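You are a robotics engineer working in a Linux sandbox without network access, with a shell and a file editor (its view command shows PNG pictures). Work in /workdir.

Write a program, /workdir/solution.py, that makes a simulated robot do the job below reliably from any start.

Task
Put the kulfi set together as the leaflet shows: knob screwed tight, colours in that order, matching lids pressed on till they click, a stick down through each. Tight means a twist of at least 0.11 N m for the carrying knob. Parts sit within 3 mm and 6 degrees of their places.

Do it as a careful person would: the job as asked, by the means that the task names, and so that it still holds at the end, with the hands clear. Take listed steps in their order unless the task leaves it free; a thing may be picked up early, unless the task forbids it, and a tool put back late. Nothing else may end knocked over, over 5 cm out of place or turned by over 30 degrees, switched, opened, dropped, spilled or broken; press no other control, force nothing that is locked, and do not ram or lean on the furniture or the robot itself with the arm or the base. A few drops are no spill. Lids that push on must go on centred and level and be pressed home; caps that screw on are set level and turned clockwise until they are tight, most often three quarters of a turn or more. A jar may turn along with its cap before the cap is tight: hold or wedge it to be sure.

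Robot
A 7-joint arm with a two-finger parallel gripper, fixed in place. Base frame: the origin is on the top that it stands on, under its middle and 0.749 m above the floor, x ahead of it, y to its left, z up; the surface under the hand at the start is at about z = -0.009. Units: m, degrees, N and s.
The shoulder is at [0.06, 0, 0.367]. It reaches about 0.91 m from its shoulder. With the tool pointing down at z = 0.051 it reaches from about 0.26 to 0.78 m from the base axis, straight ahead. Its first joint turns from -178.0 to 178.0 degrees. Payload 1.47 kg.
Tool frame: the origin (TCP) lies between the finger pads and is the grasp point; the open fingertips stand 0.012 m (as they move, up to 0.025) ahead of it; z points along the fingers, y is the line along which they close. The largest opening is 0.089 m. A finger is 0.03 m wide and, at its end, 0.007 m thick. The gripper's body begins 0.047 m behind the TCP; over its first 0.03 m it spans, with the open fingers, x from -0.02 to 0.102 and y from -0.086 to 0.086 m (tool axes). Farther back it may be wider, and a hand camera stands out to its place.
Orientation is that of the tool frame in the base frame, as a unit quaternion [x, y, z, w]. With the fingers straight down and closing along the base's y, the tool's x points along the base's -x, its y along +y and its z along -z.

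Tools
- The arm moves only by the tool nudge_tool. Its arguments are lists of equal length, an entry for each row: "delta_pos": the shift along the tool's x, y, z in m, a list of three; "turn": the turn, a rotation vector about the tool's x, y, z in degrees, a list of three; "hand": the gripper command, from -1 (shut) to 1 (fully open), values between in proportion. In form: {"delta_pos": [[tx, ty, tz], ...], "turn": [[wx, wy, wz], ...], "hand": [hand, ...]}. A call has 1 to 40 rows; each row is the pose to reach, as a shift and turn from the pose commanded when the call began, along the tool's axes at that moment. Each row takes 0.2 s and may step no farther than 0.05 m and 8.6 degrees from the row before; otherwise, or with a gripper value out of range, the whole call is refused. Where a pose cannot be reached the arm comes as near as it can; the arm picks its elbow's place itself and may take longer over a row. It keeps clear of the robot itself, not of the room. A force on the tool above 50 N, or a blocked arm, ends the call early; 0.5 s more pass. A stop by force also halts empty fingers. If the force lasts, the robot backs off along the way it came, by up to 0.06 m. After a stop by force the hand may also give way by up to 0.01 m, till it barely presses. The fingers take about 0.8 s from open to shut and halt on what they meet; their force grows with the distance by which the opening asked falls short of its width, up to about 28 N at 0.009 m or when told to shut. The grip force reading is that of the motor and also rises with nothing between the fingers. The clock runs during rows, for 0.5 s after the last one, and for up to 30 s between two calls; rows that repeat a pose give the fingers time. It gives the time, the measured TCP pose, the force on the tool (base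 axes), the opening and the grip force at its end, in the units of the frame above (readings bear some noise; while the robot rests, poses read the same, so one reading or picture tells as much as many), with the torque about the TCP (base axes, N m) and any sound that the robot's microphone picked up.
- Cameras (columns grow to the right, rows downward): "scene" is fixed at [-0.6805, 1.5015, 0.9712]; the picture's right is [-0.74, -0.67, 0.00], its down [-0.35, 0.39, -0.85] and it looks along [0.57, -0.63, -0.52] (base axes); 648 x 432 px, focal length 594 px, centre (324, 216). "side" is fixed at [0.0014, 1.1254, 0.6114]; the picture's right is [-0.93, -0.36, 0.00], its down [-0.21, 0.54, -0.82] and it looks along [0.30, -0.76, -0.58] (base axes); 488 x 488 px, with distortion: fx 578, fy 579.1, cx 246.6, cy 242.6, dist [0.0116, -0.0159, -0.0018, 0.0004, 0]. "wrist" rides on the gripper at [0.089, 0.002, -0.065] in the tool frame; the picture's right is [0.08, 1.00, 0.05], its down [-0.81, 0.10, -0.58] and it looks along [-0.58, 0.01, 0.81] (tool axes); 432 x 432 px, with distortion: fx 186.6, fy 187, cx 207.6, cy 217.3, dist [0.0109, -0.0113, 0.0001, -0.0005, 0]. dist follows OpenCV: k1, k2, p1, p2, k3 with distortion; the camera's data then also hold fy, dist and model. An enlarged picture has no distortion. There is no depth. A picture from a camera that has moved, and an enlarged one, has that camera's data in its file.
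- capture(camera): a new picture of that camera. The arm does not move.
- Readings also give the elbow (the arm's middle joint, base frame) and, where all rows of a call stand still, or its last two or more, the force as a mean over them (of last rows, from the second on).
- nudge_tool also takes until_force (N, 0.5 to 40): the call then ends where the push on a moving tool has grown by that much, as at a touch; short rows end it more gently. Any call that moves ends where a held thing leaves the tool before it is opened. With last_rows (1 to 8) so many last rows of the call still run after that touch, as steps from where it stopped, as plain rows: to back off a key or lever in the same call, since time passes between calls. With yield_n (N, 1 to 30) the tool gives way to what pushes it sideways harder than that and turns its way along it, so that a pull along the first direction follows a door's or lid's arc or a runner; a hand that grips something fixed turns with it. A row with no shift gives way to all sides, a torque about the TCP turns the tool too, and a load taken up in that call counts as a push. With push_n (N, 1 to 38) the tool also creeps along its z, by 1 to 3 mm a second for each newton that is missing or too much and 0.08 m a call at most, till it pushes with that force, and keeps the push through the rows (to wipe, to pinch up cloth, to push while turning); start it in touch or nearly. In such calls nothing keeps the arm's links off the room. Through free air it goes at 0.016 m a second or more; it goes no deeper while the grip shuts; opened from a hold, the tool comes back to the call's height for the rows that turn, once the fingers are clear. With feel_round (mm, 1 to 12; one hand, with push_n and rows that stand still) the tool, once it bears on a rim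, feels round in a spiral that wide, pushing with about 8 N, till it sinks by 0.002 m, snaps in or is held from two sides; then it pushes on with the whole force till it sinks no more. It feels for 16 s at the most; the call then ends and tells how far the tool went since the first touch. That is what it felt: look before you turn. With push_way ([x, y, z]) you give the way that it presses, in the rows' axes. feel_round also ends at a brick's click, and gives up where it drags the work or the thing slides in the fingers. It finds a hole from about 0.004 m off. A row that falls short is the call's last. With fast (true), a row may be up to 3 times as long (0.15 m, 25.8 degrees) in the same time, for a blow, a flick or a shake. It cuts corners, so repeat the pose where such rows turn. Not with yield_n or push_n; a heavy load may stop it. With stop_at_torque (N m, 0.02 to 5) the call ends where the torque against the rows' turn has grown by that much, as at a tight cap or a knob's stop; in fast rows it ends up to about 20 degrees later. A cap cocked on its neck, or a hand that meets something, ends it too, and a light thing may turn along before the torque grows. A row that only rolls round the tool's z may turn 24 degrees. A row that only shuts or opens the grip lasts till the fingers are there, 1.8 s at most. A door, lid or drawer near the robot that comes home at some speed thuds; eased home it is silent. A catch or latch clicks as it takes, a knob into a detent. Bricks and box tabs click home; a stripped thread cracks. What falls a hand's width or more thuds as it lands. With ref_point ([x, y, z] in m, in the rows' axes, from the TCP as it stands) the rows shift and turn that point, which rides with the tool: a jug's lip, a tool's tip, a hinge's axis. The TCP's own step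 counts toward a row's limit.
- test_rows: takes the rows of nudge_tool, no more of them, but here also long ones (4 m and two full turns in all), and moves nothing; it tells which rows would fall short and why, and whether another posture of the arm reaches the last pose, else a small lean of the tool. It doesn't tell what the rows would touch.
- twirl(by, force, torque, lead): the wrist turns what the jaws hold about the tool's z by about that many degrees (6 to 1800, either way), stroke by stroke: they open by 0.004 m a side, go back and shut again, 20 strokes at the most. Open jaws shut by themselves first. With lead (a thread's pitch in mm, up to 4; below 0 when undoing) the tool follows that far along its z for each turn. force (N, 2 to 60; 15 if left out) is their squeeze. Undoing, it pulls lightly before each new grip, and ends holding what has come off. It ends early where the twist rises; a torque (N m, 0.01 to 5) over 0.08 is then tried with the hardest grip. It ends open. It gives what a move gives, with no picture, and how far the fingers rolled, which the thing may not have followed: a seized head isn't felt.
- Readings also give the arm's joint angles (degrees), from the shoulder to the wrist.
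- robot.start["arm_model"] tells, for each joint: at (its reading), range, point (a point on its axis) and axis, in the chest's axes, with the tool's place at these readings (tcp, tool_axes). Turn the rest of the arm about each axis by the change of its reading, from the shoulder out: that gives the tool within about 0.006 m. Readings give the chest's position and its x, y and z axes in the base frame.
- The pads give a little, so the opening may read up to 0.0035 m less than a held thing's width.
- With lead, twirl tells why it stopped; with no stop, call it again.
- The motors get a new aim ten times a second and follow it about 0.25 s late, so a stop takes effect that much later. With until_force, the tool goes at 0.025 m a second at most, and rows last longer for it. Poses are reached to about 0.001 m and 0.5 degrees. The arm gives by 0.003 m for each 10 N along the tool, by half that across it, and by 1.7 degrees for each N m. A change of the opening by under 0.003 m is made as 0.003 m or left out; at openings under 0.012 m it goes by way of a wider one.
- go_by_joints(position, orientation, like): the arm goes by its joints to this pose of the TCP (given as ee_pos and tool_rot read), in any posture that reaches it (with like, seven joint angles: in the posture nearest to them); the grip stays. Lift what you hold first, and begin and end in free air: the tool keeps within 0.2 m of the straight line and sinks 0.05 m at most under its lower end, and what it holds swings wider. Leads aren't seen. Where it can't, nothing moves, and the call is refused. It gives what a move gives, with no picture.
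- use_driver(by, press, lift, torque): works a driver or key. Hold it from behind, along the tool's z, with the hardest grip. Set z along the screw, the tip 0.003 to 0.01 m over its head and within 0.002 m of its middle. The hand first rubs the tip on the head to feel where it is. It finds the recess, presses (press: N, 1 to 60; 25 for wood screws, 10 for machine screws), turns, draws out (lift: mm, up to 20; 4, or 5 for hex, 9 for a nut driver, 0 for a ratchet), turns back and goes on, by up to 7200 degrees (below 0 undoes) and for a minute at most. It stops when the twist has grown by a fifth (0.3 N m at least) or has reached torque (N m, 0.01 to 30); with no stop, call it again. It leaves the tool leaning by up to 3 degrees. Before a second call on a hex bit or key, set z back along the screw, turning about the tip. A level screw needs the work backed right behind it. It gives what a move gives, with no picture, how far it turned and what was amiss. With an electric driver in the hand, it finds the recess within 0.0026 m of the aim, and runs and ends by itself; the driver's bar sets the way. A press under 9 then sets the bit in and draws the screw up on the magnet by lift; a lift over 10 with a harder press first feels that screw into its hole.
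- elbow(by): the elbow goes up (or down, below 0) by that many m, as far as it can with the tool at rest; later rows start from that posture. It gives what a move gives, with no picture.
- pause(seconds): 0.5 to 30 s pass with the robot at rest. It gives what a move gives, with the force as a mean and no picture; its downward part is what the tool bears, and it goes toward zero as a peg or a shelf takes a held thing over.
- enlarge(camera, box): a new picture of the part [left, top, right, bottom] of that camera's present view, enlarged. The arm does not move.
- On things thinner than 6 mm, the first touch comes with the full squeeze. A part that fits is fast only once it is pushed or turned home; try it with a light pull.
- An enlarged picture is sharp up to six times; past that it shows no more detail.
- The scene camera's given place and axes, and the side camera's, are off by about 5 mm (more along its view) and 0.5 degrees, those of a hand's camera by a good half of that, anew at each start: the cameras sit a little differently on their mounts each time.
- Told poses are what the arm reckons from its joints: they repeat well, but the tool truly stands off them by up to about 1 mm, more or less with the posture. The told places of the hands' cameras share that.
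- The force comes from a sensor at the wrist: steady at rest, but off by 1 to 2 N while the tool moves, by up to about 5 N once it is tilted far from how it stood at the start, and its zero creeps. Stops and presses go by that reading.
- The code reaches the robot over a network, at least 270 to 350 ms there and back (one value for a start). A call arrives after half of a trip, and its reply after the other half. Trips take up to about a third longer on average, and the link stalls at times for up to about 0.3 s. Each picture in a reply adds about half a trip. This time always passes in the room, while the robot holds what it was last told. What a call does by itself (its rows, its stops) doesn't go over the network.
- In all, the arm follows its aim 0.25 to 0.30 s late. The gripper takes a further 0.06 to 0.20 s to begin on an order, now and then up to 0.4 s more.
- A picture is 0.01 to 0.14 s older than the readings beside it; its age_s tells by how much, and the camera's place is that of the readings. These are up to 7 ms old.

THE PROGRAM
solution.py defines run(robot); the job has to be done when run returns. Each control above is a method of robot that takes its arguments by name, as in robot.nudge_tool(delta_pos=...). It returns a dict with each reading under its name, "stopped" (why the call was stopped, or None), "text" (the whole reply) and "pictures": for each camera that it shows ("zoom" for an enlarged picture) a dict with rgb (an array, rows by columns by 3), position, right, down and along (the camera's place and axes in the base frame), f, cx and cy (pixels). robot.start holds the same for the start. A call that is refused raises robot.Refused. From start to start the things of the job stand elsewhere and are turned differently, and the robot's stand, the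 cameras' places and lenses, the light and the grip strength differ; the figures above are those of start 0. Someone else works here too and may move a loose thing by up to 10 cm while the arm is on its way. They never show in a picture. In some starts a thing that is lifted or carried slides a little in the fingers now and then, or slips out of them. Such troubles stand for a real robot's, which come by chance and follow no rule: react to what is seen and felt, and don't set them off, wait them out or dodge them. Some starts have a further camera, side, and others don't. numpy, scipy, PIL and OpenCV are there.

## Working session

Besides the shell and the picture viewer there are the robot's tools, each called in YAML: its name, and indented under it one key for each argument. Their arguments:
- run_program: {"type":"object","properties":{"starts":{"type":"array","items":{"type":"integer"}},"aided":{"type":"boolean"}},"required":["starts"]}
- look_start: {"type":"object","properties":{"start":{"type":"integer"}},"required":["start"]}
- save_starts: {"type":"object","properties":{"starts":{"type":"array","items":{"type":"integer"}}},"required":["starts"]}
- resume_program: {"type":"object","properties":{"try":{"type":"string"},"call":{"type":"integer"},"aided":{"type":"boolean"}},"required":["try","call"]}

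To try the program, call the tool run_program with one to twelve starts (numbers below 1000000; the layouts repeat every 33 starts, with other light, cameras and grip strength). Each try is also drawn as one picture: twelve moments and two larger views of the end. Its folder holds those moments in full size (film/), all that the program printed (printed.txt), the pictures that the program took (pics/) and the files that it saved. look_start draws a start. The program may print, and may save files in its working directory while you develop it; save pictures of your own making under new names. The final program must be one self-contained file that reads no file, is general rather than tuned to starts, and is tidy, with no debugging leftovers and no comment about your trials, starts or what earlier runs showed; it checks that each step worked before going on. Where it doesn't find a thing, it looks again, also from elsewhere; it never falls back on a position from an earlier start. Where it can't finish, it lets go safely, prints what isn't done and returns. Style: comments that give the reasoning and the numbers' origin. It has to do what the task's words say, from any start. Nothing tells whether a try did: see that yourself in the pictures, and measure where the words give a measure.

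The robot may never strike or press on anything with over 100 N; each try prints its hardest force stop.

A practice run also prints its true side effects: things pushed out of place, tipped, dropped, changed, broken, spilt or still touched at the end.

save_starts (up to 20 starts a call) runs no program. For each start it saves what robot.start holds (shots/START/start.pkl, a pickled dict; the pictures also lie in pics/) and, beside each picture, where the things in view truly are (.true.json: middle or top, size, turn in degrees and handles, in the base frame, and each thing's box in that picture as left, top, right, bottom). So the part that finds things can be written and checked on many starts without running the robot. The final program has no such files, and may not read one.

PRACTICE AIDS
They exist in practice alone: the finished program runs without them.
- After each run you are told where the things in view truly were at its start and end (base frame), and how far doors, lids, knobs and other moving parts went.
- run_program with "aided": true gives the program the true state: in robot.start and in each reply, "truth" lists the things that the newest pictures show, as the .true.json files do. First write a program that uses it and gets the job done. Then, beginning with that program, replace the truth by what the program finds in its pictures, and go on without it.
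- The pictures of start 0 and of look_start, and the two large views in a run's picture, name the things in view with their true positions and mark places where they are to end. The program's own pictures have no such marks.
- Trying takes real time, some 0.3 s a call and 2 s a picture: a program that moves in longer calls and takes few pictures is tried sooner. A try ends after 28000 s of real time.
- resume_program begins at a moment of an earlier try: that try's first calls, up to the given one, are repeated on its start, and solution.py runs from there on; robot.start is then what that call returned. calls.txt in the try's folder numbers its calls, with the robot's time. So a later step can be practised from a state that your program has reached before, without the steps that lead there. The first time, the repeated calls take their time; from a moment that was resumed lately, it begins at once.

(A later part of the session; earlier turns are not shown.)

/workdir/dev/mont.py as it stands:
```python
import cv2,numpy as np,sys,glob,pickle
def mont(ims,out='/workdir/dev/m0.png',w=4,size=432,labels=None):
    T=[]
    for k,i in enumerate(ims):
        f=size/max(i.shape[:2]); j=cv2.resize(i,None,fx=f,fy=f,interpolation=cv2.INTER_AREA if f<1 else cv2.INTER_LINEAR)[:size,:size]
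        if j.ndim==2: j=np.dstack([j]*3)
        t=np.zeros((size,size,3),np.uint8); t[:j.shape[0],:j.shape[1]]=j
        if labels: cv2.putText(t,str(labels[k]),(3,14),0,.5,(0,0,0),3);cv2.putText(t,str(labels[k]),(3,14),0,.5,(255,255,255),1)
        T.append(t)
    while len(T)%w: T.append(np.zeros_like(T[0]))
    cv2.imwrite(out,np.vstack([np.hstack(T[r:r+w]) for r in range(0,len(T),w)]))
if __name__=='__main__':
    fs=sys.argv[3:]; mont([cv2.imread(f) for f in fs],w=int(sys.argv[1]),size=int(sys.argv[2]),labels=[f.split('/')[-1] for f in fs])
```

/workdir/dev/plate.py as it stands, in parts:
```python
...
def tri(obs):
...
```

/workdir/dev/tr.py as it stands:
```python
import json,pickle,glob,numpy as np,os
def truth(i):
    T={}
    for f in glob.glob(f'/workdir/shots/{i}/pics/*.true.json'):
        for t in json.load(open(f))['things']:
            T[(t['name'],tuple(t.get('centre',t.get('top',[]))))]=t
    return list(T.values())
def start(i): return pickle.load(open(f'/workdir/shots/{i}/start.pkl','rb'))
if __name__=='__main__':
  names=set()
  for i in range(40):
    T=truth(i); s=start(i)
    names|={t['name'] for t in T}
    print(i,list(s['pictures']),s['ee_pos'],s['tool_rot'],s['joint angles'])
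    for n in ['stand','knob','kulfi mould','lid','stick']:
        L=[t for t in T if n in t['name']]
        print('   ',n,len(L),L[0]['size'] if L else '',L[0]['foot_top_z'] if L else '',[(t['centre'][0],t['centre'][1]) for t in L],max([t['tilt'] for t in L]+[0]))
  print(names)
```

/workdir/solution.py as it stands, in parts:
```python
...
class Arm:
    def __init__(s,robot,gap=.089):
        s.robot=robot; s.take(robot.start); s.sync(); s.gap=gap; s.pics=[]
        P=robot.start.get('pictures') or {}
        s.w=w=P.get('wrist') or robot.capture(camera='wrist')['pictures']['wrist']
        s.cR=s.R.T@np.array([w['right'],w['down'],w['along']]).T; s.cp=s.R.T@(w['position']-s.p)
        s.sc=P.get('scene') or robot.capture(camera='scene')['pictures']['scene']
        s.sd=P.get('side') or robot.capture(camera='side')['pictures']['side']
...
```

```bash
cd /workdir/dev && cat >> plate.py <<'EOF'
print('pole'); tri([(12,'scene',1353,620),(28,'scene',462,735),(19,'side',727,455),(16,'side',618,560)])
EOF
python3 plate.py | tail -6; df -h /workdir | tail -1; ls ../runs/004_start2/pics | head -30; cat ../runs/008_start1/pics/004_zoom.json; python3 - <<'EOF'
from tr import *
# stick pattern
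for i in range(0,33,3):
    T=truth(i); s=[t for t in T if 'stand' in t['name']][0]['size'][2]/.1238
    P=np.array([t['centre'][:2] for t in T if 'stick' in t['name']]); 
    if len(P)<6: continue
    c=P.mean(0); u,sv,v=np.linalg.svd(P-c); Q=(P-c)@v.T
    print(i,round(s,3),(np.sort(np.abs(Q[:,0]))[2:].mean()*1000/s).round(1),(np.abs(Q[:,1]).mean()*2000/s).round(1),np.degrees(np.arctan2(v[0,1],v[0,0])).round()%180,[t['tilt'] for t in T if 'stick' in t['name']])
EOF
python3 mont.py 4 432 ../runs/004_start2/pics/*zoom.png
```

```text
pole
   at z=.1 [-0.104  0.159  0.1  ]
   at z=.1 [-0.095  0.176  0.1  ]
   at z=.1 [-0.099  0.162  0.1  ]
   at z=.1 [-0.105  0.173  0.1  ]
[-0.101  0.166  0.1  ]
/dev/vda        252G  1.8G   80G   3% /
000_scene.json
000_scene.png
000_side.json
000_side.png
000_wrist.json
000_wrist.png
001_zoom.json
001_zoom.png
002_zoom.json
002_zoom.png
003_zoom.json
003_zoom.png
004_zoom.json
004_zoom.png
005_zoom.json
005_zoom.png
006_zoom.json
006_zoom.png
007_zoom.json
007_zoom.png
008_zoom.json
008_zoom.png
009_zoom.json
009_zoom.png
010_zoom.json
010_zoom.png
012_wrist.json
012_wrist.png
{"position": [-0.0424, 0.3984, 0.5079], "right": [0.9591, 0.2823, 0.0235], "down": [0.2744, -0.9464, 0.1701], "along": [0.0703, -0.1566, -0.9852], "f": 298.6, "cx": 215.7, "cy": 367.8, "age_s": 0.105}0 1.002 44.0 35.5 94.0 [2, 2, 2, 3, 4, 2]
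3 0.985 45.1 34.2 168.0 [2, 2, 2, 2, 2, 2]
6 1.026 45.6 34.6 80.0 [2, 3, 2, 2, 2, 0]
9 1.018 44.1 31.2 84.0 [2, 2, 2, 2, 3, 2]
12 0.985 44.8 32.7 172.0 [2, 2, 2, 2, 2, 2]
15 1.026 45.9 31.2 61.0 [2, 2, 2, 3, 2, 4]
18 0.961 45.7 34.8 96.0 [2, 3, 2, 2, 2, 0]
21 1.05 46.0 36.6 24.0 [2, 3, 2, 3, 2, 2]
24 1.002 45.0 34.0 31.0 [2, 0, 0, 2, 2, 2]
27 1.074 45.3 32.2 7.0 [2, 3, 3, 2, 2, 3]
30 0.985 44.6 32.9 17.0 [0, 2, 0, 2, 2, 2]
```

View /workdir/dev/m0.png

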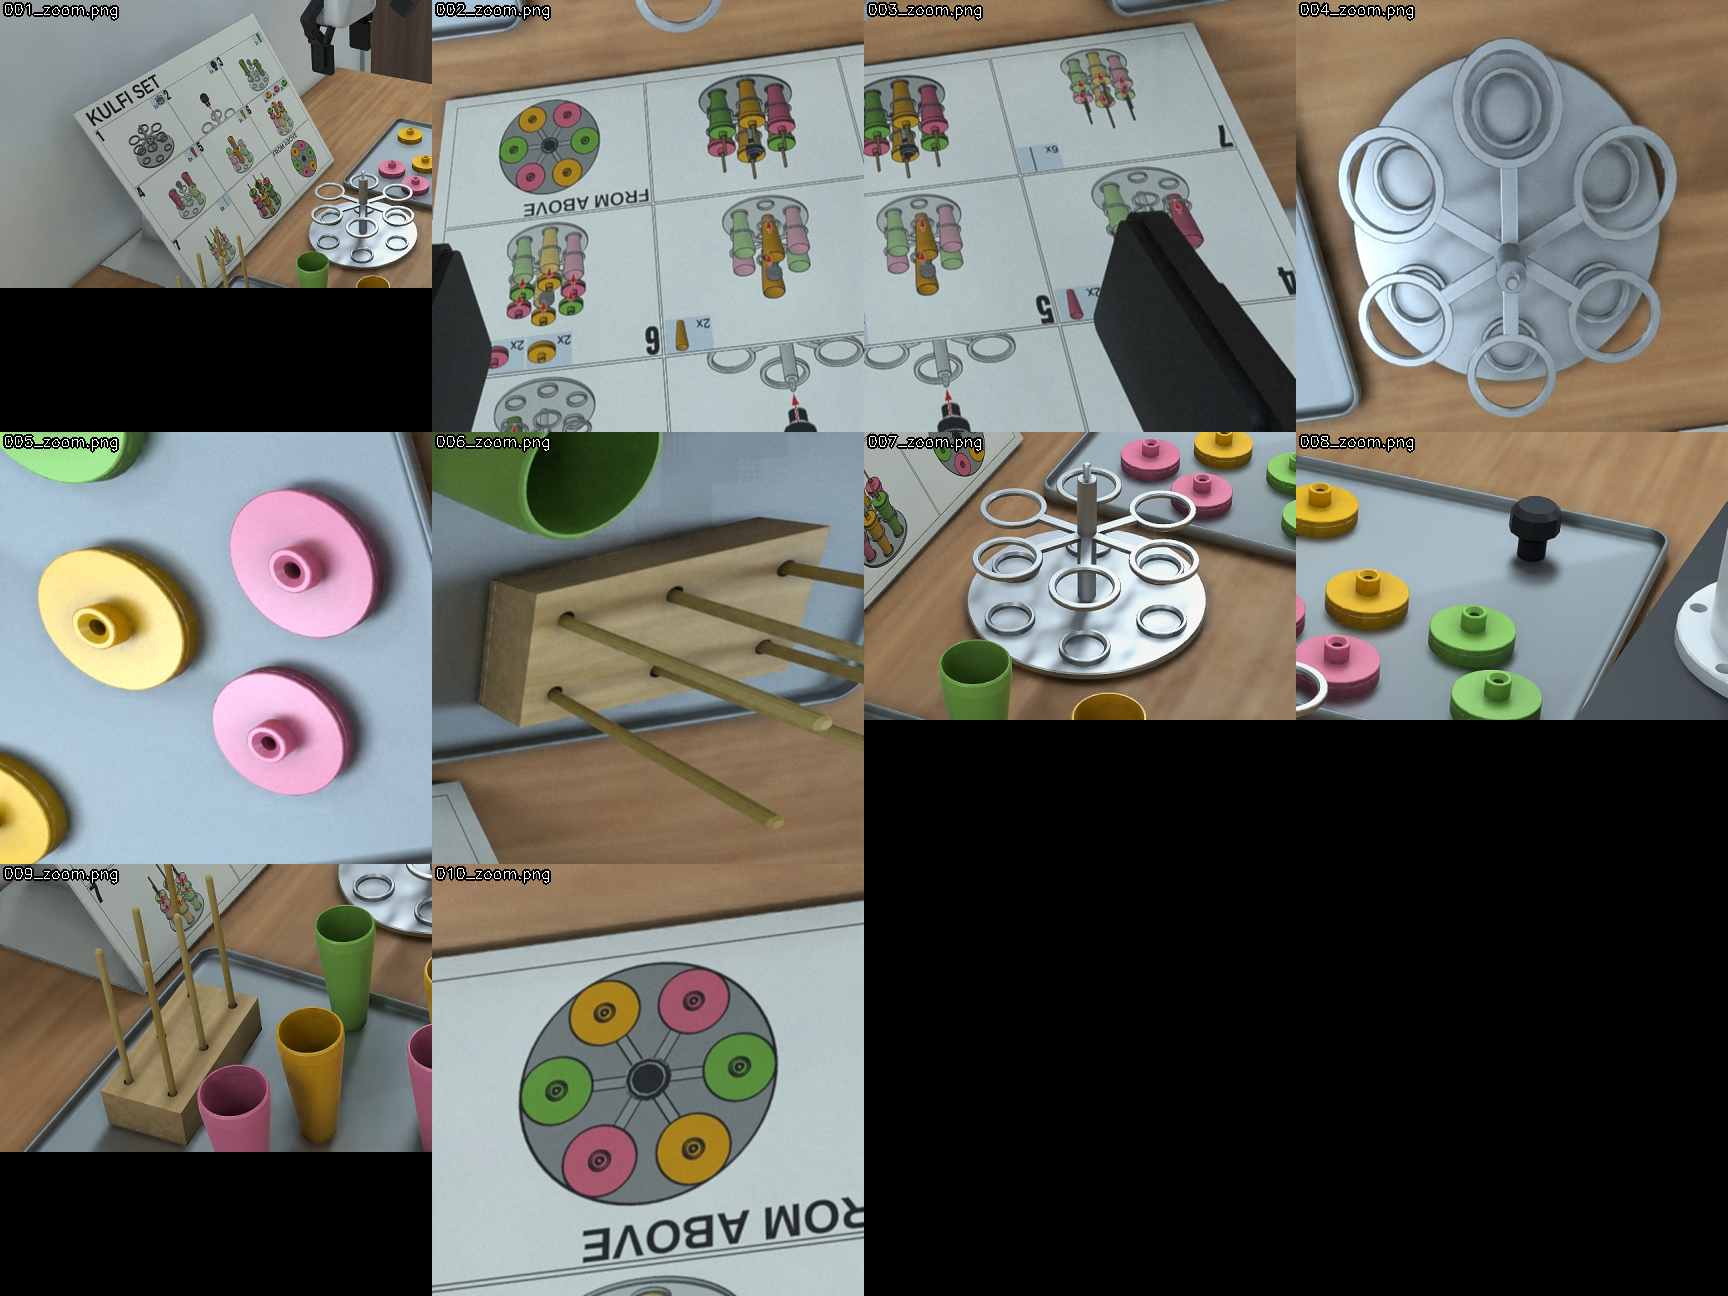

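```bash
cd /workdir && cat runs/008_start1/printed.txt runs/008_start3/printed.txt; python3 dev/mont.py 4 480 shots/{0,12,18,26,27,29,3,36}/pics/000_side.png
```

```text
go [0.5097 0.0278 0.42  ] err [-0.4  0.6  0.5] [-0.11 -0.11  0.  ] [ -87.2   31.1  109.3  106.5  -29.3   85.3 -152.4] [-0.1, 0.2, 0.0] None 1.8 1.1 None
7.5 [102.5 -40.6   1.8 142.1   1.8  60.3  -1.6] None
10.1 [ 67.1 -40.4   2.1 142.    2.   60.4  -1.9] None
12.4 [ 30.9 -40.3   3.  141.9   2.9  60.5  -2.4] None
15.0 [ -4.3 -40.3   3.2 141.8   2.8  60.6  -2.4] None
17.3 [-38.  -40.4   2.2 142.1   2.1  60.1  -1.8] None
-70 it found no way there; nothing moved
20.6 [-102.4  -40.3   -2.1  142.    -1.7   60.3    1.3] None
go [ 0.2189 -0.4424  0.42  ] err [0.  0.5 0. ] [0. 0. 0.] [-68.3  -2.   -1.9 103.9  -0.1  78.  109.8] [0.0, 0.2, 0.2] None 1.7 1.0 None
5.0 [-102.4  -40.2   -2.   141.8   -1.8   60.6    1.5] None
-70 it found no way there; nothing moved
8.6 [-38.6 -40.5   3.1 142.    2.2  60.5  -1.7] None
11.2 [ -4.3 -40.5   3.4 142.1   2.9  60.3  -2.2] None
13.6 [ 30.6 -40.4   3.4 141.9   3.   60.5  -2.4] None
16.1 [ 66.7 -40.3   2.5 141.9   2.2  60.4  -1.9] None
18.4 [102.2 -40.1   2.3 141.8   1.8  60.6  -1.3] None
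```

View /workdir/dev/m0.png

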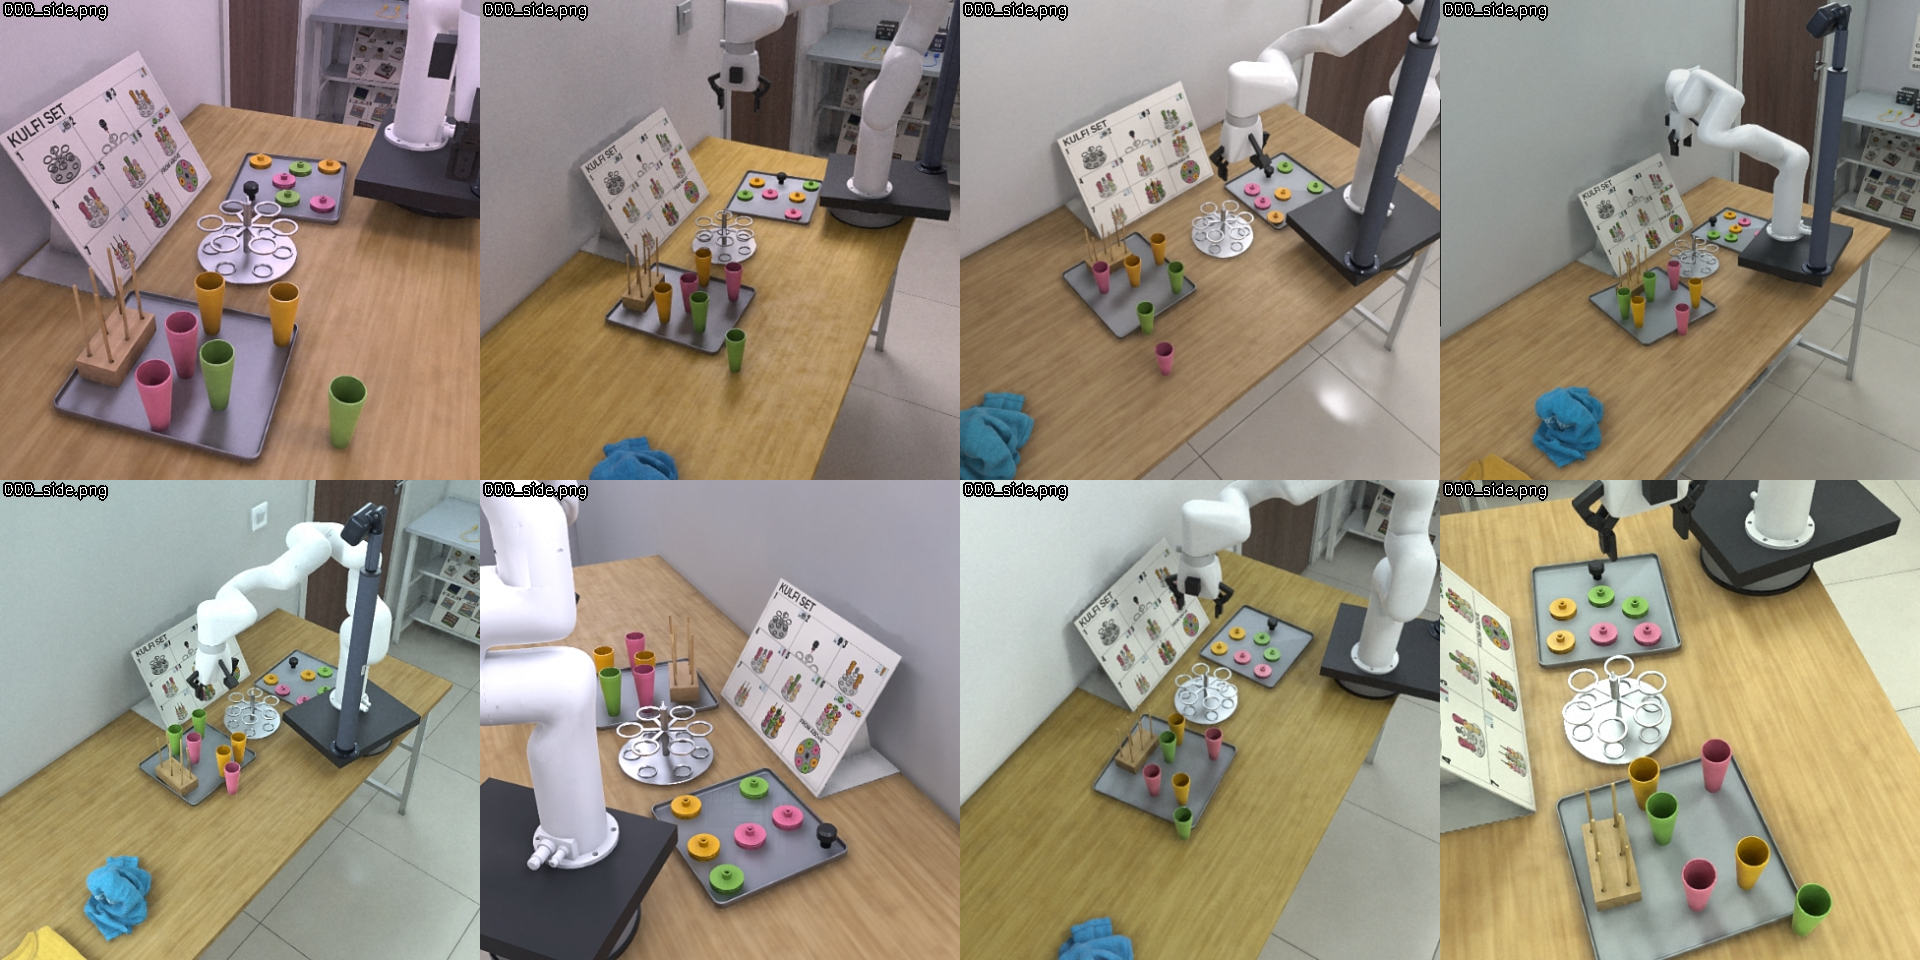

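```bash
mkdir -p /workdir/src && cd /workdir/src && cat > a_geometry.py <<'EOF'
"""Put a kulfi set together as its leaflet shows.

The hand camera sweeps the table, is calibrated on the stand and reads the leaflet.  Then knob,
moulds, lids and sticks are fitted in the leaflet's order.  Each part is measured again right before
it is gripped, and once more in the fingers right before it is set down; each step is checked by
touch, by sound or by sight.

Lengths are in m and angles in degrees, except in the tables marked mm.
"""
import itertools
from dataclasses import dataclass, field, replace

import cv2
import numpy as np
from scipy.optimize import least_squares
from scipy.spatial.transform import Rotation

MM = 0.001
UP = np.array([0.0, 0.0, 1.0])


class Setback(Exception):
    """A step did not work out; it may be tried again."""


class Slipped(Setback):
    """The part has left the fingers."""


# ------------------------------------------------------------------------------------- geometry

def norm(v):
    return np.linalg.norm(v, axis=-1)


def unit(v):
    return v / np.maximum(norm(v), 1e-12)[..., None]


def dot(a, b):
    return np.sum(a * b, axis=-1)


def wrap(angle, period=360):
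    return (angle + period / 2) % period - period / 2


def heading(v):
    return np.degrees(np.arctan2(v[..., 1], v[..., 0]))


def toward(angle):
    """The level unit vector with this heading."""
    a = np.radians(angle)
    return np.stack([np.cos(a), np.sin(a), np.zeros_like(a)], axis=-1)


def level(v):
    return v * [1, 1, 0]


def angle_between(a, b):
    return np.degrees(np.arccos(np.clip(dot(unit(a), unit(b)), -1, 1)))


def about(axis, angle):
    """Rotation matrices about "x", "y" or "z", for an angle or an array of angles."""
    a = np.radians(angle)
    k = "xyz".index(axis)
    i, j = (k + 1) % 3, (k + 2) % 3
    rot = np.zeros(np.shape(a) + (3, 3))
    rot[..., k, k] = 1
    rot[..., i, i] = rot[..., j, j] = np.cos(a)
    rot[..., j, i], rot[..., i, j] = np.sin(a), -np.sin(a)
    return rot


def apply(rot, v):
    return (rot @ np.asarray(v)[..., None])[..., 0]


def inverse(rot):
    return np.swapaxes(rot, -1, -2)


def swing(a, b):
    """The least rotation that takes the direction a to the direction b."""
    return Rotation.from_rotvec(unit(np.cross(a, b)) * angle_between(a, b), degrees=True).as_matrix()


def rotation_vector(rot):
    return Rotation.from_matrix(rot).as_rotvec(degrees=True)


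def tool_axes(yaw, lean=0.0):
    """Fingers down, the camera's side heading `yaw`; `lean` swings the fingertips to that side."""
    return about("z", yaw) @ about("x", 180) @ about("y", lean)


EOF
cat > b_arm.py <<'EOF'
# ----------------------------------------------------------------------------------- kinematics

# The links of robot.start["arm_model"] with every joint turned back to zero.  The joints then turn
# about z and y by turns.
SHOULDER = np.array([0.06, 0, 0.367])
UPPER_ARM = np.array([0.0525, 0, 0.293])
FOREARM = np.array([-0.0775, 0, 0.3425])
WRIST_TO_TCP = np.array([-0.076, 0, 0.247])
JOINT_LOW = np.array([-175, -116, -175, -3, -175, -95, -175])
JOINT_HIGH = np.array([175, 118, 175, 181, 175, 178, 175])

# The robot's own stand, triangulated from the fixed cameras: a plate with a pole on it.
PLATE_LOW, PLATE_HIGH = np.array([-0.14, -0.135, -1]), np.array([0.138, 0.215, 0.1])
POLE = np.array([-0.101, 0.166, 0])

# The wrist stands 76 mm beside the tool's axis.  Usually it is on the shoulder's side (family 0),
# and the folded elbow then keeps an upright tool 0.215 m from the first joint.  With the wrist
# turned to the far side the tool comes in to 0.14 m.  Families 1 to 4 are those postures, by the
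# signs of joints 5 and 2.  Straight moves stay within a family.
FAMILIES = 5
WRIST_SIDE = np.array([0, 1, 1, -1, -1])
UNFIT = 1000.0      # the cost of what cannot be done


def forward(joints):
    """TCP, tool axes and the upper arm's axes for joint angles (..., 7)."""
    q = np.moveaxis(joints, -1, 0)
    upper = about("z", q[0]) @ about("y", q[1]) @ about("z", q[2])
    fore = upper @ about("y", q[3])
    wrist = fore @ about("z", q[4]) @ about("y", q[5])
    pos = SHOULDER + upper @ UPPER_ARM + fore @ FOREARM + wrist @ WRIST_TO_TCP
    return pos, wrist @ about("z", q[6] + 180), upper


def postures(pos, rot):
    """Joint angles (..., n, 7) that reach the poses, NaN where there are none.

    The last joint is tried in steps.  That fixes the wrist's centre; its distance from the shoulder
    gives the elbow's angle, its direction joints 5 and 6, and the shoulder makes up the rest.
    """
    def pitch(v):
        return np.degrees(np.arctan2(v[..., 0], v[..., 2]))

    q7 = np.arange(-170.0, 171, 10)
    wrist = rot[..., None, :, :] @ about("z", 180 - q7)
    centre = apply(inverse(wrist), pos[..., None, :] - SHOULDER) - WRIST_TO_TCP
    a, b = norm(UPPER_ARM), norm(FOREARM)
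    with np.errstate(invalid="ignore"):
        bend = np.degrees(np.arccos((dot(centre, centre) - a * a - b * b) / (2 * a * b)))
        q4 = bend + pitch(UPPER_ARM) - pitch(FOREARM)
        span = about("y", -q4) @ UPPER_ARM + FOREARM
        twist = np.degrees(np.arcsin(-centre[..., 1] / span[..., 0]))
    found = []
    for q5 in (twist, wrap(180 - twist)):
        q6 = wrap(pitch(apply(about("z", -q5), span)) - pitch(centre))
        upper = wrist @ about("y", -q6) @ about("z", -q5) @ about("y", -q4)
        for sign in (1, -1):
            q1, q3 = heading(sign * upper[..., 2]), heading(sign * upper[..., 2, :] * [-1, 1, 1])
            q2 = sign * angle_between(upper[..., 2], UP)
            found.append(np.stack([q1, q2, q3, q4, q5, q6, q7 + 0 * q4], axis=-1))
    return np.concatenate(found, axis=-2)


def family(joints):
    return np.where(abs(joints[..., 4]) <= 90, 0, 1 + (joints[..., 1] > 0) + 2 * (joints[..., 4] < 0))


def pole_room(joints):
    """Room between the pole and the elbow (its housing stands 70 mm to one side) or the wrist."""
    upper = forward(joints)[2]
    elbow = SHOULDER + upper @ UPPER_ARM
    wrist = elbow + upper @ about("y", joints[..., 3]) @ FOREARM
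    places = np.stack([elbow, elbow - 0.07 * upper[..., 1], wrist])
    return norm(level(places) - POLE).min(axis=0) - 0.1


def strain(joints):
    """How awkward postures are: near the joints' ends, twisted, or with the elbow hanging low."""
    spare = np.minimum(joints - JOINT_LOW, JOINT_HIGH - joints)
    spare[..., 3] = np.minimum(spare[..., 3], joints[..., 3] - 30)      # the elbow is straight at 23
    cost = np.sum(np.maximum(1 - spare / 30, 0) ** 3, axis=-1) * 4
    cost += np.sin(np.radians(joints[..., 4])) ** 2
    cost += np.maximum(abs(joints[..., 1]) - 60, 0) / 40
    possible = (spare.min(axis=-1) > 3) & (pole_room(joints) > 0)
    possible &= (family(joints) > 0) | (abs(joints[..., 2]) <= 90) & (joints[..., 5] > 0)
    return np.where(possible, cost, UNFIT)


def easiest(pos, rot):
    """For each family, the strain (..., FAMILIES) and the joint angles of its easiest posture."""
    joints = postures(pos, rot)
    member = family(joints)[..., None, :] == np.arange(FAMILIES)[:, None]
    cost = np.where(member, strain(joints)[..., None, :], UNFIT)
    return cost.min(axis=-1), np.take_along_axis(joints, cost.argmin(axis=-1)[..., None], axis=-2)


def effort(start, goal):
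    """What a change of posture costs; turning the wrist to its other side is a wide swing."""
    turned = abs(WRIST_SIDE[family(start)] - WRIST_SIDE[family(goal)])
    return np.nan_to_num(abs(goal - start) @ [1, 0, 1, 0, 0, 0, 0.2]) / 400 + 0.7 * turned


# ------------------------------------------------------------------------------------------ arm

FULL_GAP = 0.089


def finger_reach(gap):
    """How far the fingertips stand ahead of the TCP.  They swing on 52 mm links, which gives the
    stated 0.012 m when open and 0.025 m at the most."""
    return 0.025 - 0.052 + np.sqrt(0.052 ** 2 - (gap / 2 - 0.01) ** 2)


class Arm:
    """Moves the robot in the base frame and keeps its latest readings."""

    def __init__(self, robot):
        self.robot = robot
        self.held_width = None      # the opening at which a part is held
        self.heard = ""
        self.read(robot.start)
        self.gap = self.opening     # the opening asked
        self.aim, self.aim_rot = self.pos, self.rot     # the pose asked, from which rows count

    def read(self, reply):
        self.pos = np.array(reply["ee_pos"])
        self.rot = Rotation.from_quat(reply["tool_rot"]).as_matrix()
        self.joints = np.array(reply["joint angles"])
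        self.force = np.array(reply.get("mean force", reply["force"]))
        self.moment = np.array(reply["moment"])
        self.opening = reply["finger_gap"]
        self.heard += str(reply.get("heard", ""))

    def check_hold(self):
        if self.held_width is not None and self.opening < self.held_width - 2.5 * MM:
            self.held_width = None
            raise Slipped("it slipped out of the fingers")

    def rows(self, shifts, turns):
        hand = float(np.clip(2 * self.gap / FULL_GAP - 1, -1, 1))
        return dict(delta_pos=np.asarray(shifts, float).tolist(),
                    turn=np.asarray(turns, float).tolist(), hand=[hand] * len(shifts))

    def nudge(self, shift, turn, count, still=0, **options):
        """Shift and turn in the tool's axes.  Tells whether a stop asked for in `options` came."""
        share = np.minimum(np.arange(1, count + still + 1) / count, 1)[:, None]
        start, way = self.aim, self.aim_rot @ shift
        reply = self.robot.nudge_tool(**self.rows(share * shift, share * turn), **options)
        self.read(reply)
        stop = reply["stopped"] or ""
        short = "out of reach" in reply["text"]
        if "row's line" in stop:
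            self.aim = start + unit(way) * dot(self.pos - start, unit(way))
        elif stop or short:
            self.aim, self.aim_rot = self.pos, self.rot
        else:
            self.aim = start + way
            self.aim_rot = self.aim_rot @ Rotation.from_rotvec(turn, degrees=True).as_matrix()
        self.check_hold()
        if short or stop and "asked" not in stop:
            raise Setback(stop or "the arm fell short of a pose")
        return bool(stop)

    def move(self, pos, rot=None, step=0.04, still=0, **options):
        """Go in a straight line, `step` per row, and stand there for `still` rows."""
        shift = (pos - self.aim) @ self.aim_rot
        turn = np.zeros(3) if rot is None else rotation_vector(self.aim_rot.T @ rot)
        count = int(np.clip(np.ceil(max(norm(shift) / step, norm(turn) / 8)), 1, 40 - still))
        return self.nudge(shift, turn, count, still, **options)

    def feel(self, pos, force=3.0, step=0.002):
        """Go slowly toward `pos`; tells whether the tool met something on the way."""
        return self.move(pos, step=step, until_force=force)

    def roll(self, angle, advance=0.0, still=0, **options):
        count = int(np.ceil(abs(angle) / 20))
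        return self.nudge(advance * UP, angle * UP, count, still, **options)

    def set_gap(self, gap):
        self.gap, self.held_width = gap, None
        self.move(self.aim, still=1)

    def rest(self):
        """Let the arm's swaying die down, so that pictures and readings agree."""
        self.read(self.robot.pause(seconds=0.5))
        self.check_hold()

    def reaches(self, places, rot):
        """Whether straight moves through these places are within reach from the present posture."""
        turns = [rotation_vector(self.aim_rot.T @ rot)] * len(places)
        reply = self.robot.test_rows(**self.rows((np.array(places) - self.aim) @ self.aim_rot, turns))
        return "fall short" not in reply["text"]

    def swing_to(self, joints):
        """Go straight in joint space, in pieces that keep within go_by_joints' corridor."""
        path, rots, _ = forward(np.linspace(self.joints, joints, 13))
        bulge = norm(path - np.linspace(path[0], path[-1], 13)).max()
        if bulge > 0.12 or path[:, 2].min() < path[[0, -1], 2].min() - 0.03:
            self.swing_to((self.joints + joints) / 2)
            self.swing_to(joints)
            return
        try:
            reply = self.robot.go_by_joints(position=path[-1].tolist(), like=joints.tolist(),
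                                            orientation=Rotation.from_matrix(rots[-1]).as_quat().tolist())
        except self.robot.Refused as refusal:
            raise Setback(f"the arm would not go there: {refusal}") from None
        self.read(reply)
        self.aim, self.aim_rot = (self.pos, self.rot) if reply["stopped"] else (path[-1], rots[-1])
        self.check_hold()
        if reply["stopped"]:
            raise Setback(reply["stopped"])

    def detour(self, goal, outline, room):
        """A posture to pass on the way to `goal`, or None where the direct way is clear.

        `outline` are points of the hand and its load in the tool frame; `room` gives the clearance
        of points in the base frame.
        """
        share = np.linspace(0, 1, 9)[:, None, None]
        offsets = np.random.default_rng(0).normal(size=(400, 7)) * np.linspace(0, 25, 400)[:, None]
        vias = np.clip((self.joints + goal) / 2 + offsets, JOINT_LOW + 3, JOINT_HIGH - 3)
        paths = np.concatenate([self.joints + share * (vias - self.joints), vias + share * (goal - vias)])
        pos, rot, _ = forward(paths)
        clear = np.minimum(room(pos[..., None, :] + outline @ inverse(rot)).min(axis=-1), pole_room(paths))
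        lack = np.maximum(min(0, clear[0, 0] - 0.005, clear[-1, 0] - 0.005) - clear.min(axis=0), 0)
        best = np.argmin(50 * lack + norm(np.diff(pos, axis=0)).sum(axis=0) + norm(offsets) / 100)
        return vias[best] if lack[0] > lack[best] else None

    def travel(self, goal, outline, room):
        """Go through free air to the posture `goal`."""
        legs = [goal]
        if WRIST_SIDE[family(self.joints)] != WRIST_SIDE[family(goal)]:
            # The wrist turns over with the hand in line with the forearm.  Drawn back and raised, the
            # hand then stays within 0.4 m of the shoulder; facing left, the elbow misses the pole.
            facing = np.clip(heading(self.pos - SHOULDER), 15, 80)
            legs = [np.array([facing, -70, 0, 150, q[4], 0, q[6]]) for q in (self.joints, goal)] + legs
        for leg in legs:
            via = self.detour(leg, outline, room)
            if via is not None:
                self.swing_to(via)
            self.swing_to(leg)


EOF
cat > c_camera.py <<'EOF'
# --------------------------------------------------------------------------------------- camera

def edge_field(rgb):
    """The edges' direction at each pixel as (cos, sin) of twice its normal's angle.

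    Its length is near 1 on any clear edge, faint or strong, and near 0 on grain and plain faces, so
    that neither the light nor the colours count.
    """
    smooth = cv2.GaussianBlur(rgb.astype(np.float32), (0, 0), 0.8)
    gx, gy = (cv2.Scharr(smooth, -1, *order, scale=1 / 32) for order in ((1, 0), (0, 1)))
    xx, yy, xy = dot(gx, gx), dot(gy, gy), dot(gx, gy)
    return np.dstack([xx - yy, 2 * xy]) / (xx + yy + 6.0 ** 2)[..., None]


def sample(image, pixels):
    """The image's values at pixels (..., 2), 0 outside."""
    flat = np.asarray(pixels, np.float32).reshape(-1, 2)
    padded = np.resize(flat, (len(flat) // 1024 + 1, 1024, 2))      # remap takes no very long rows
    values = cv2.remap(image, padded, None, cv2.INTER_LINEAR).reshape(-1, *image.shape[2:])
    return values[:len(flat)].reshape(pixels.shape[:-1] + image.shape[2:])


class View:
    """An enlarged picture from the hand camera, and where it was taken from."""

    def __init__(self, picture, mount_error):
        self.rgb = picture["rgb"]
        self.focal = picture["f"]
        self.centre = np.array([picture["cx"], picture["cy"]]) - 0.5    # to the pixels' middles
        self.told_eye = np.array(picture["position"])
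        self.told_axes = np.array([picture["right"], picture["down"], picture["along"]]).T
        self.smooth = cv2.GaussianBlur(self.rgb.astype(np.float32), (0, 0), 0.7)
        self.edges = edge_field(self.rgb)
        self.correct(mount_error)

    def correct(self, mount_error):
        """Allow for the camera's shift (m) and turn on its bracket, both in its own axes."""
        self.eye = self.told_eye + self.told_axes @ mount_error[:3]
        self.axes = self.told_axes @ Rotation.from_rotvec(mount_error[3:], degrees=True).as_matrix()

    def project(self, points):
        local = (points - self.eye) @ self.axes
        return self.centre + self.focal * local[..., :2] / np.maximum(local[..., 2:], 1e-3)

    def inside(self, pixels):
        return np.all((pixels > 3) & (pixels < np.array(self.rgb.shape[1::-1]) - 4), axis=-1)

    def trace(self, points, tangents):
        """Pixels of points on curves, and the curves' normals in the picture."""
        pixels = self.project(points)
        return pixels, unit(self.project(points + 1e-4 * tangents) - pixels)[..., ::-1] * [1, -1]

    def pixels_per_m(self, point):
        return self.focal / max((point - self.eye) @ self.axes[:, 2], 0.02)


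class Camera:
    """The camera on the hand."""

    # The open fingers come into view 44 degrees from the tool's z, and the narrowest lens ends 7
    # degrees the other way; this is the middle of what lies between.
    GAZE = about("y", -18) @ UP

    def __init__(self, robot, arm):
        self.robot, self.arm = robot, arm
        picture = robot.capture(camera="wrist")["pictures"]["wrist"]
        self.lens = View(picture, np.zeros(6))
        self.place = (self.lens.eye - arm.pos) @ arm.rot
        self.axes = arm.rot.T @ self.lens.axes
        self.mount_error = np.zeros(6)

    def zoom(self, target, radius):
        """An enlarged picture of the ball round `target`."""
        arm, size = self.arm, np.array(self.lens.rgb.shape[1::-1])
        local = ((target - arm.pos) @ arm.rot - self.place) @ self.axes
        rim = local + radius * toward(np.arange(0, 360, 30)) @ swing(UP, local).T
        pixels = self.lens.centre + self.lens.focal * rim[:, :2] / np.maximum(rim[:, 2:], 1e-3)
        low, high = np.clip(pixels.min(axis=0), 0, size), np.clip(pixels.max(axis=0), 0, size)
        half = np.clip((high - low).max() / 2, size.min() / 12, size.min() / 2 - 1)     # sixfold at most
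        middle = np.clip((low + high) / 2, half + 0.5, size - half - 0.5)
        reply = self.robot.enlarge(camera="wrist", box=[*(middle - half).tolist(), *(middle + half).tolist()])
        return View(reply["pictures"]["zoom"], self.mount_error)

    def standpoint(self, target, rot, distance):
        """Where the TCP has to be for the camera to gaze at `target` from this distance."""
        return target - rot @ (self.place + distance * self.GAZE)


EOF
cat > ../dev/probe_tail.py <<'EOF'
import pickle,time
np.set_printoptions(precision=3,suppress=True,linewidth=200)
def run(robot):
    arm=Arm(robot); cam=Camera(robot,arm); D={'truth':robot.start['truth'],'views':[]}
    outline=np.array([[0,.05,.025],[0,-.05,.025],[.11,0,-.05]])
    room=lambda P:np.minimum(P[...,2]-.19,.47-norm(level(P-SHOULDER)))
    def go(pos,rot):
        c,q=easiest(pos,rot); c=c+effort(arm.joints,q)
        if c[0]>=UNFIT: print('no posture',pos); return False
        try: arm.travel(q[0],outline,room)
        except Setback as e: print(e,q[0].round()); return False
        return True
    def keep(tag,v): D['views'].append((tag,dict(rgb=v.rgb,f=v.focal,cx=v.centre[0]+.5,cy=v.centre[1]+.5,position=v.told_eye,right=v.told_axes[:,0],down=v.told_axes[:,1],along=v.told_axes[:,2])))
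    t=time.time()
    arm.move(level(arm.pos)+.42*UP)
    azs=np.arange(-130,101,23)
    if heading(arm.pos)>-15: azs=azs[::-1]
    for az in azs:
        eye=level(SHOULDER)+.37*toward(az)+.53*UP
        rot=about('z',az)@about('y',-10)@tool_axes(90,18)
        if not go(eye-rot@cam.place,rot): continue
        for a in (-9,31):
            keep('sweep',cam.zoom(eye-about('z',az)@about('y',-a)@UP,.45))
    T=D['truth']; S=[x for x in T if 'stand' in x['name']][0]; S=np.r_[S['centre'][:2],.04]; az=heading(S-SHOULDER)
    for y,l,d in [(-130,18,.36),(-75,0,.25),(0,0,.3),(0,35,.28),(75,0,.25),(130,18,.36)]:
        rot=tool_axes(az+y,l)
        if go(cam.standpoint(S,rot,d),rot): arm.rest(); keep('stand',cam.zoom(S,.11))
    B=np.mean([x['centre'] for x in T if 'stick' in x['name']],0); az=heading(B-SHOULDER)
    room=lambda P:P[...,2]-.19
    for y,l,d in [(0,40,.36),(40,40,.36),(-20,35,.4)]:
        rot=tool_axes(az+y,l)
        if go(cam.standpoint(B,rot,d),rot): arm.rest(); keep('block',cam.zoom(B,.1))
    pickle.dump(D,open('data.pkl','wb')); print(time.time()-t)
EOF
cat a_geometry.py b_arm.py c_camera.py ../dev/probe_tail.py > ../solution.py; cd ..; python3 - <<'EOF'
from solution import *
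import time
rng=np.random.default_rng(1)
p=np.array([.3,.1,.2]);R=tool_axes(30,10); Q=postures(p,R); Q=Q[np.isfinite(Q).all(1)]; P,RR,_=forward(Q); print(abs(P-p).max(),abs(RR-R).max())
t=time.time(); y,l=np.meshgrid(np.arange(0,360,15),[-20,-10,0,10,20]); c,q=easiest(p+np.zeros(y.shape+(3,)),tool_axes(y,l)); print(time.time()-t,c.shape)
for r in (.15,.18,.2,.22,.24,.26,.3,.5,.65,.7,.72):
    c,q=easiest(np.array([.06+r,0,.12]),tool_axes(60)); print(r,c.round(2),q[0].round(),q[1].round())
EOF
```

```text
4.3021142204224816e-16 1.1102230246251565e-15
0.03345227241516113 (5, 24, 5)
0.15 [1000.      0.9     0.9     0.72    0.72] [ -91.  155.   69.  170.   52. -150. -170.] [ 70.  -9. -60. 165. 159. -21. 150.]
0.18 [1000.      0.51    0.51    0.37    0.37] [ -81.  153.   81.  165.   56. -148. -170.] [102.  -8. -93. 159. 157. -22. 150.]
0.2 [3.71 0.41 0.41 0.3  0.3 ] [ 43. -41. -68. 178. -66.  42. -20.] [ 118.  -10. -110.  155.  156.  -24.  150.]
0.22 [2.46 0.36 0.36 0.3  0.3 ] [ 59. -65. -85. 172. -81.  66. -10.] [ 130.  -12. -122.  151.  156.  -25.  150.]
0.24 [1.71 0.34 0.34 0.31 0.31] [ 64. -56. -85. 168. -77.  58. -10.] [ 137.  -14. -129.  147.  155.  -26.  150.]
0.26 [1.24 0.32 0.32 0.3  0.3 ] [  0. -11.  -0. 171.  -0.  19. -60.] [ 142.  -17. -134.  143.  154.  -28.  150.]
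0.3 [0.3  0.3  0.29 0.28 0.27] [  0.  -3.  -0. 164.  -0.  20. -60.] [ 148.  -22. -140.  134.  152.  -31.  150.]
0.5 [0.   0.67 0.27 0.65 0.27] [ -0.  25.   0. 122.  -0.  33. -60.] [ 155.  -58. -135.   81.  136.  -60.  150.]
0.65 [0.   2.93 2.65 2.93 2.65] [ -0.  49.   0.  79.  -0.  52. -60.] [-141. -104.   71.   74.  110.  104.  -90.]
0.7 [0.08 2.84 2.44 2.84 2.44] [ -0.  63.   0.  55.  -0.  63. -60.] [-155. -103.   61.   51.  119.  103.  -80.]
0.72 [2.12 6.53 4.33 6.53 4.33] [ -0.  72.   0.  37.  -0.  71. -60.] [-169. -103.   38.   35.  142.  105.  -70.]
```

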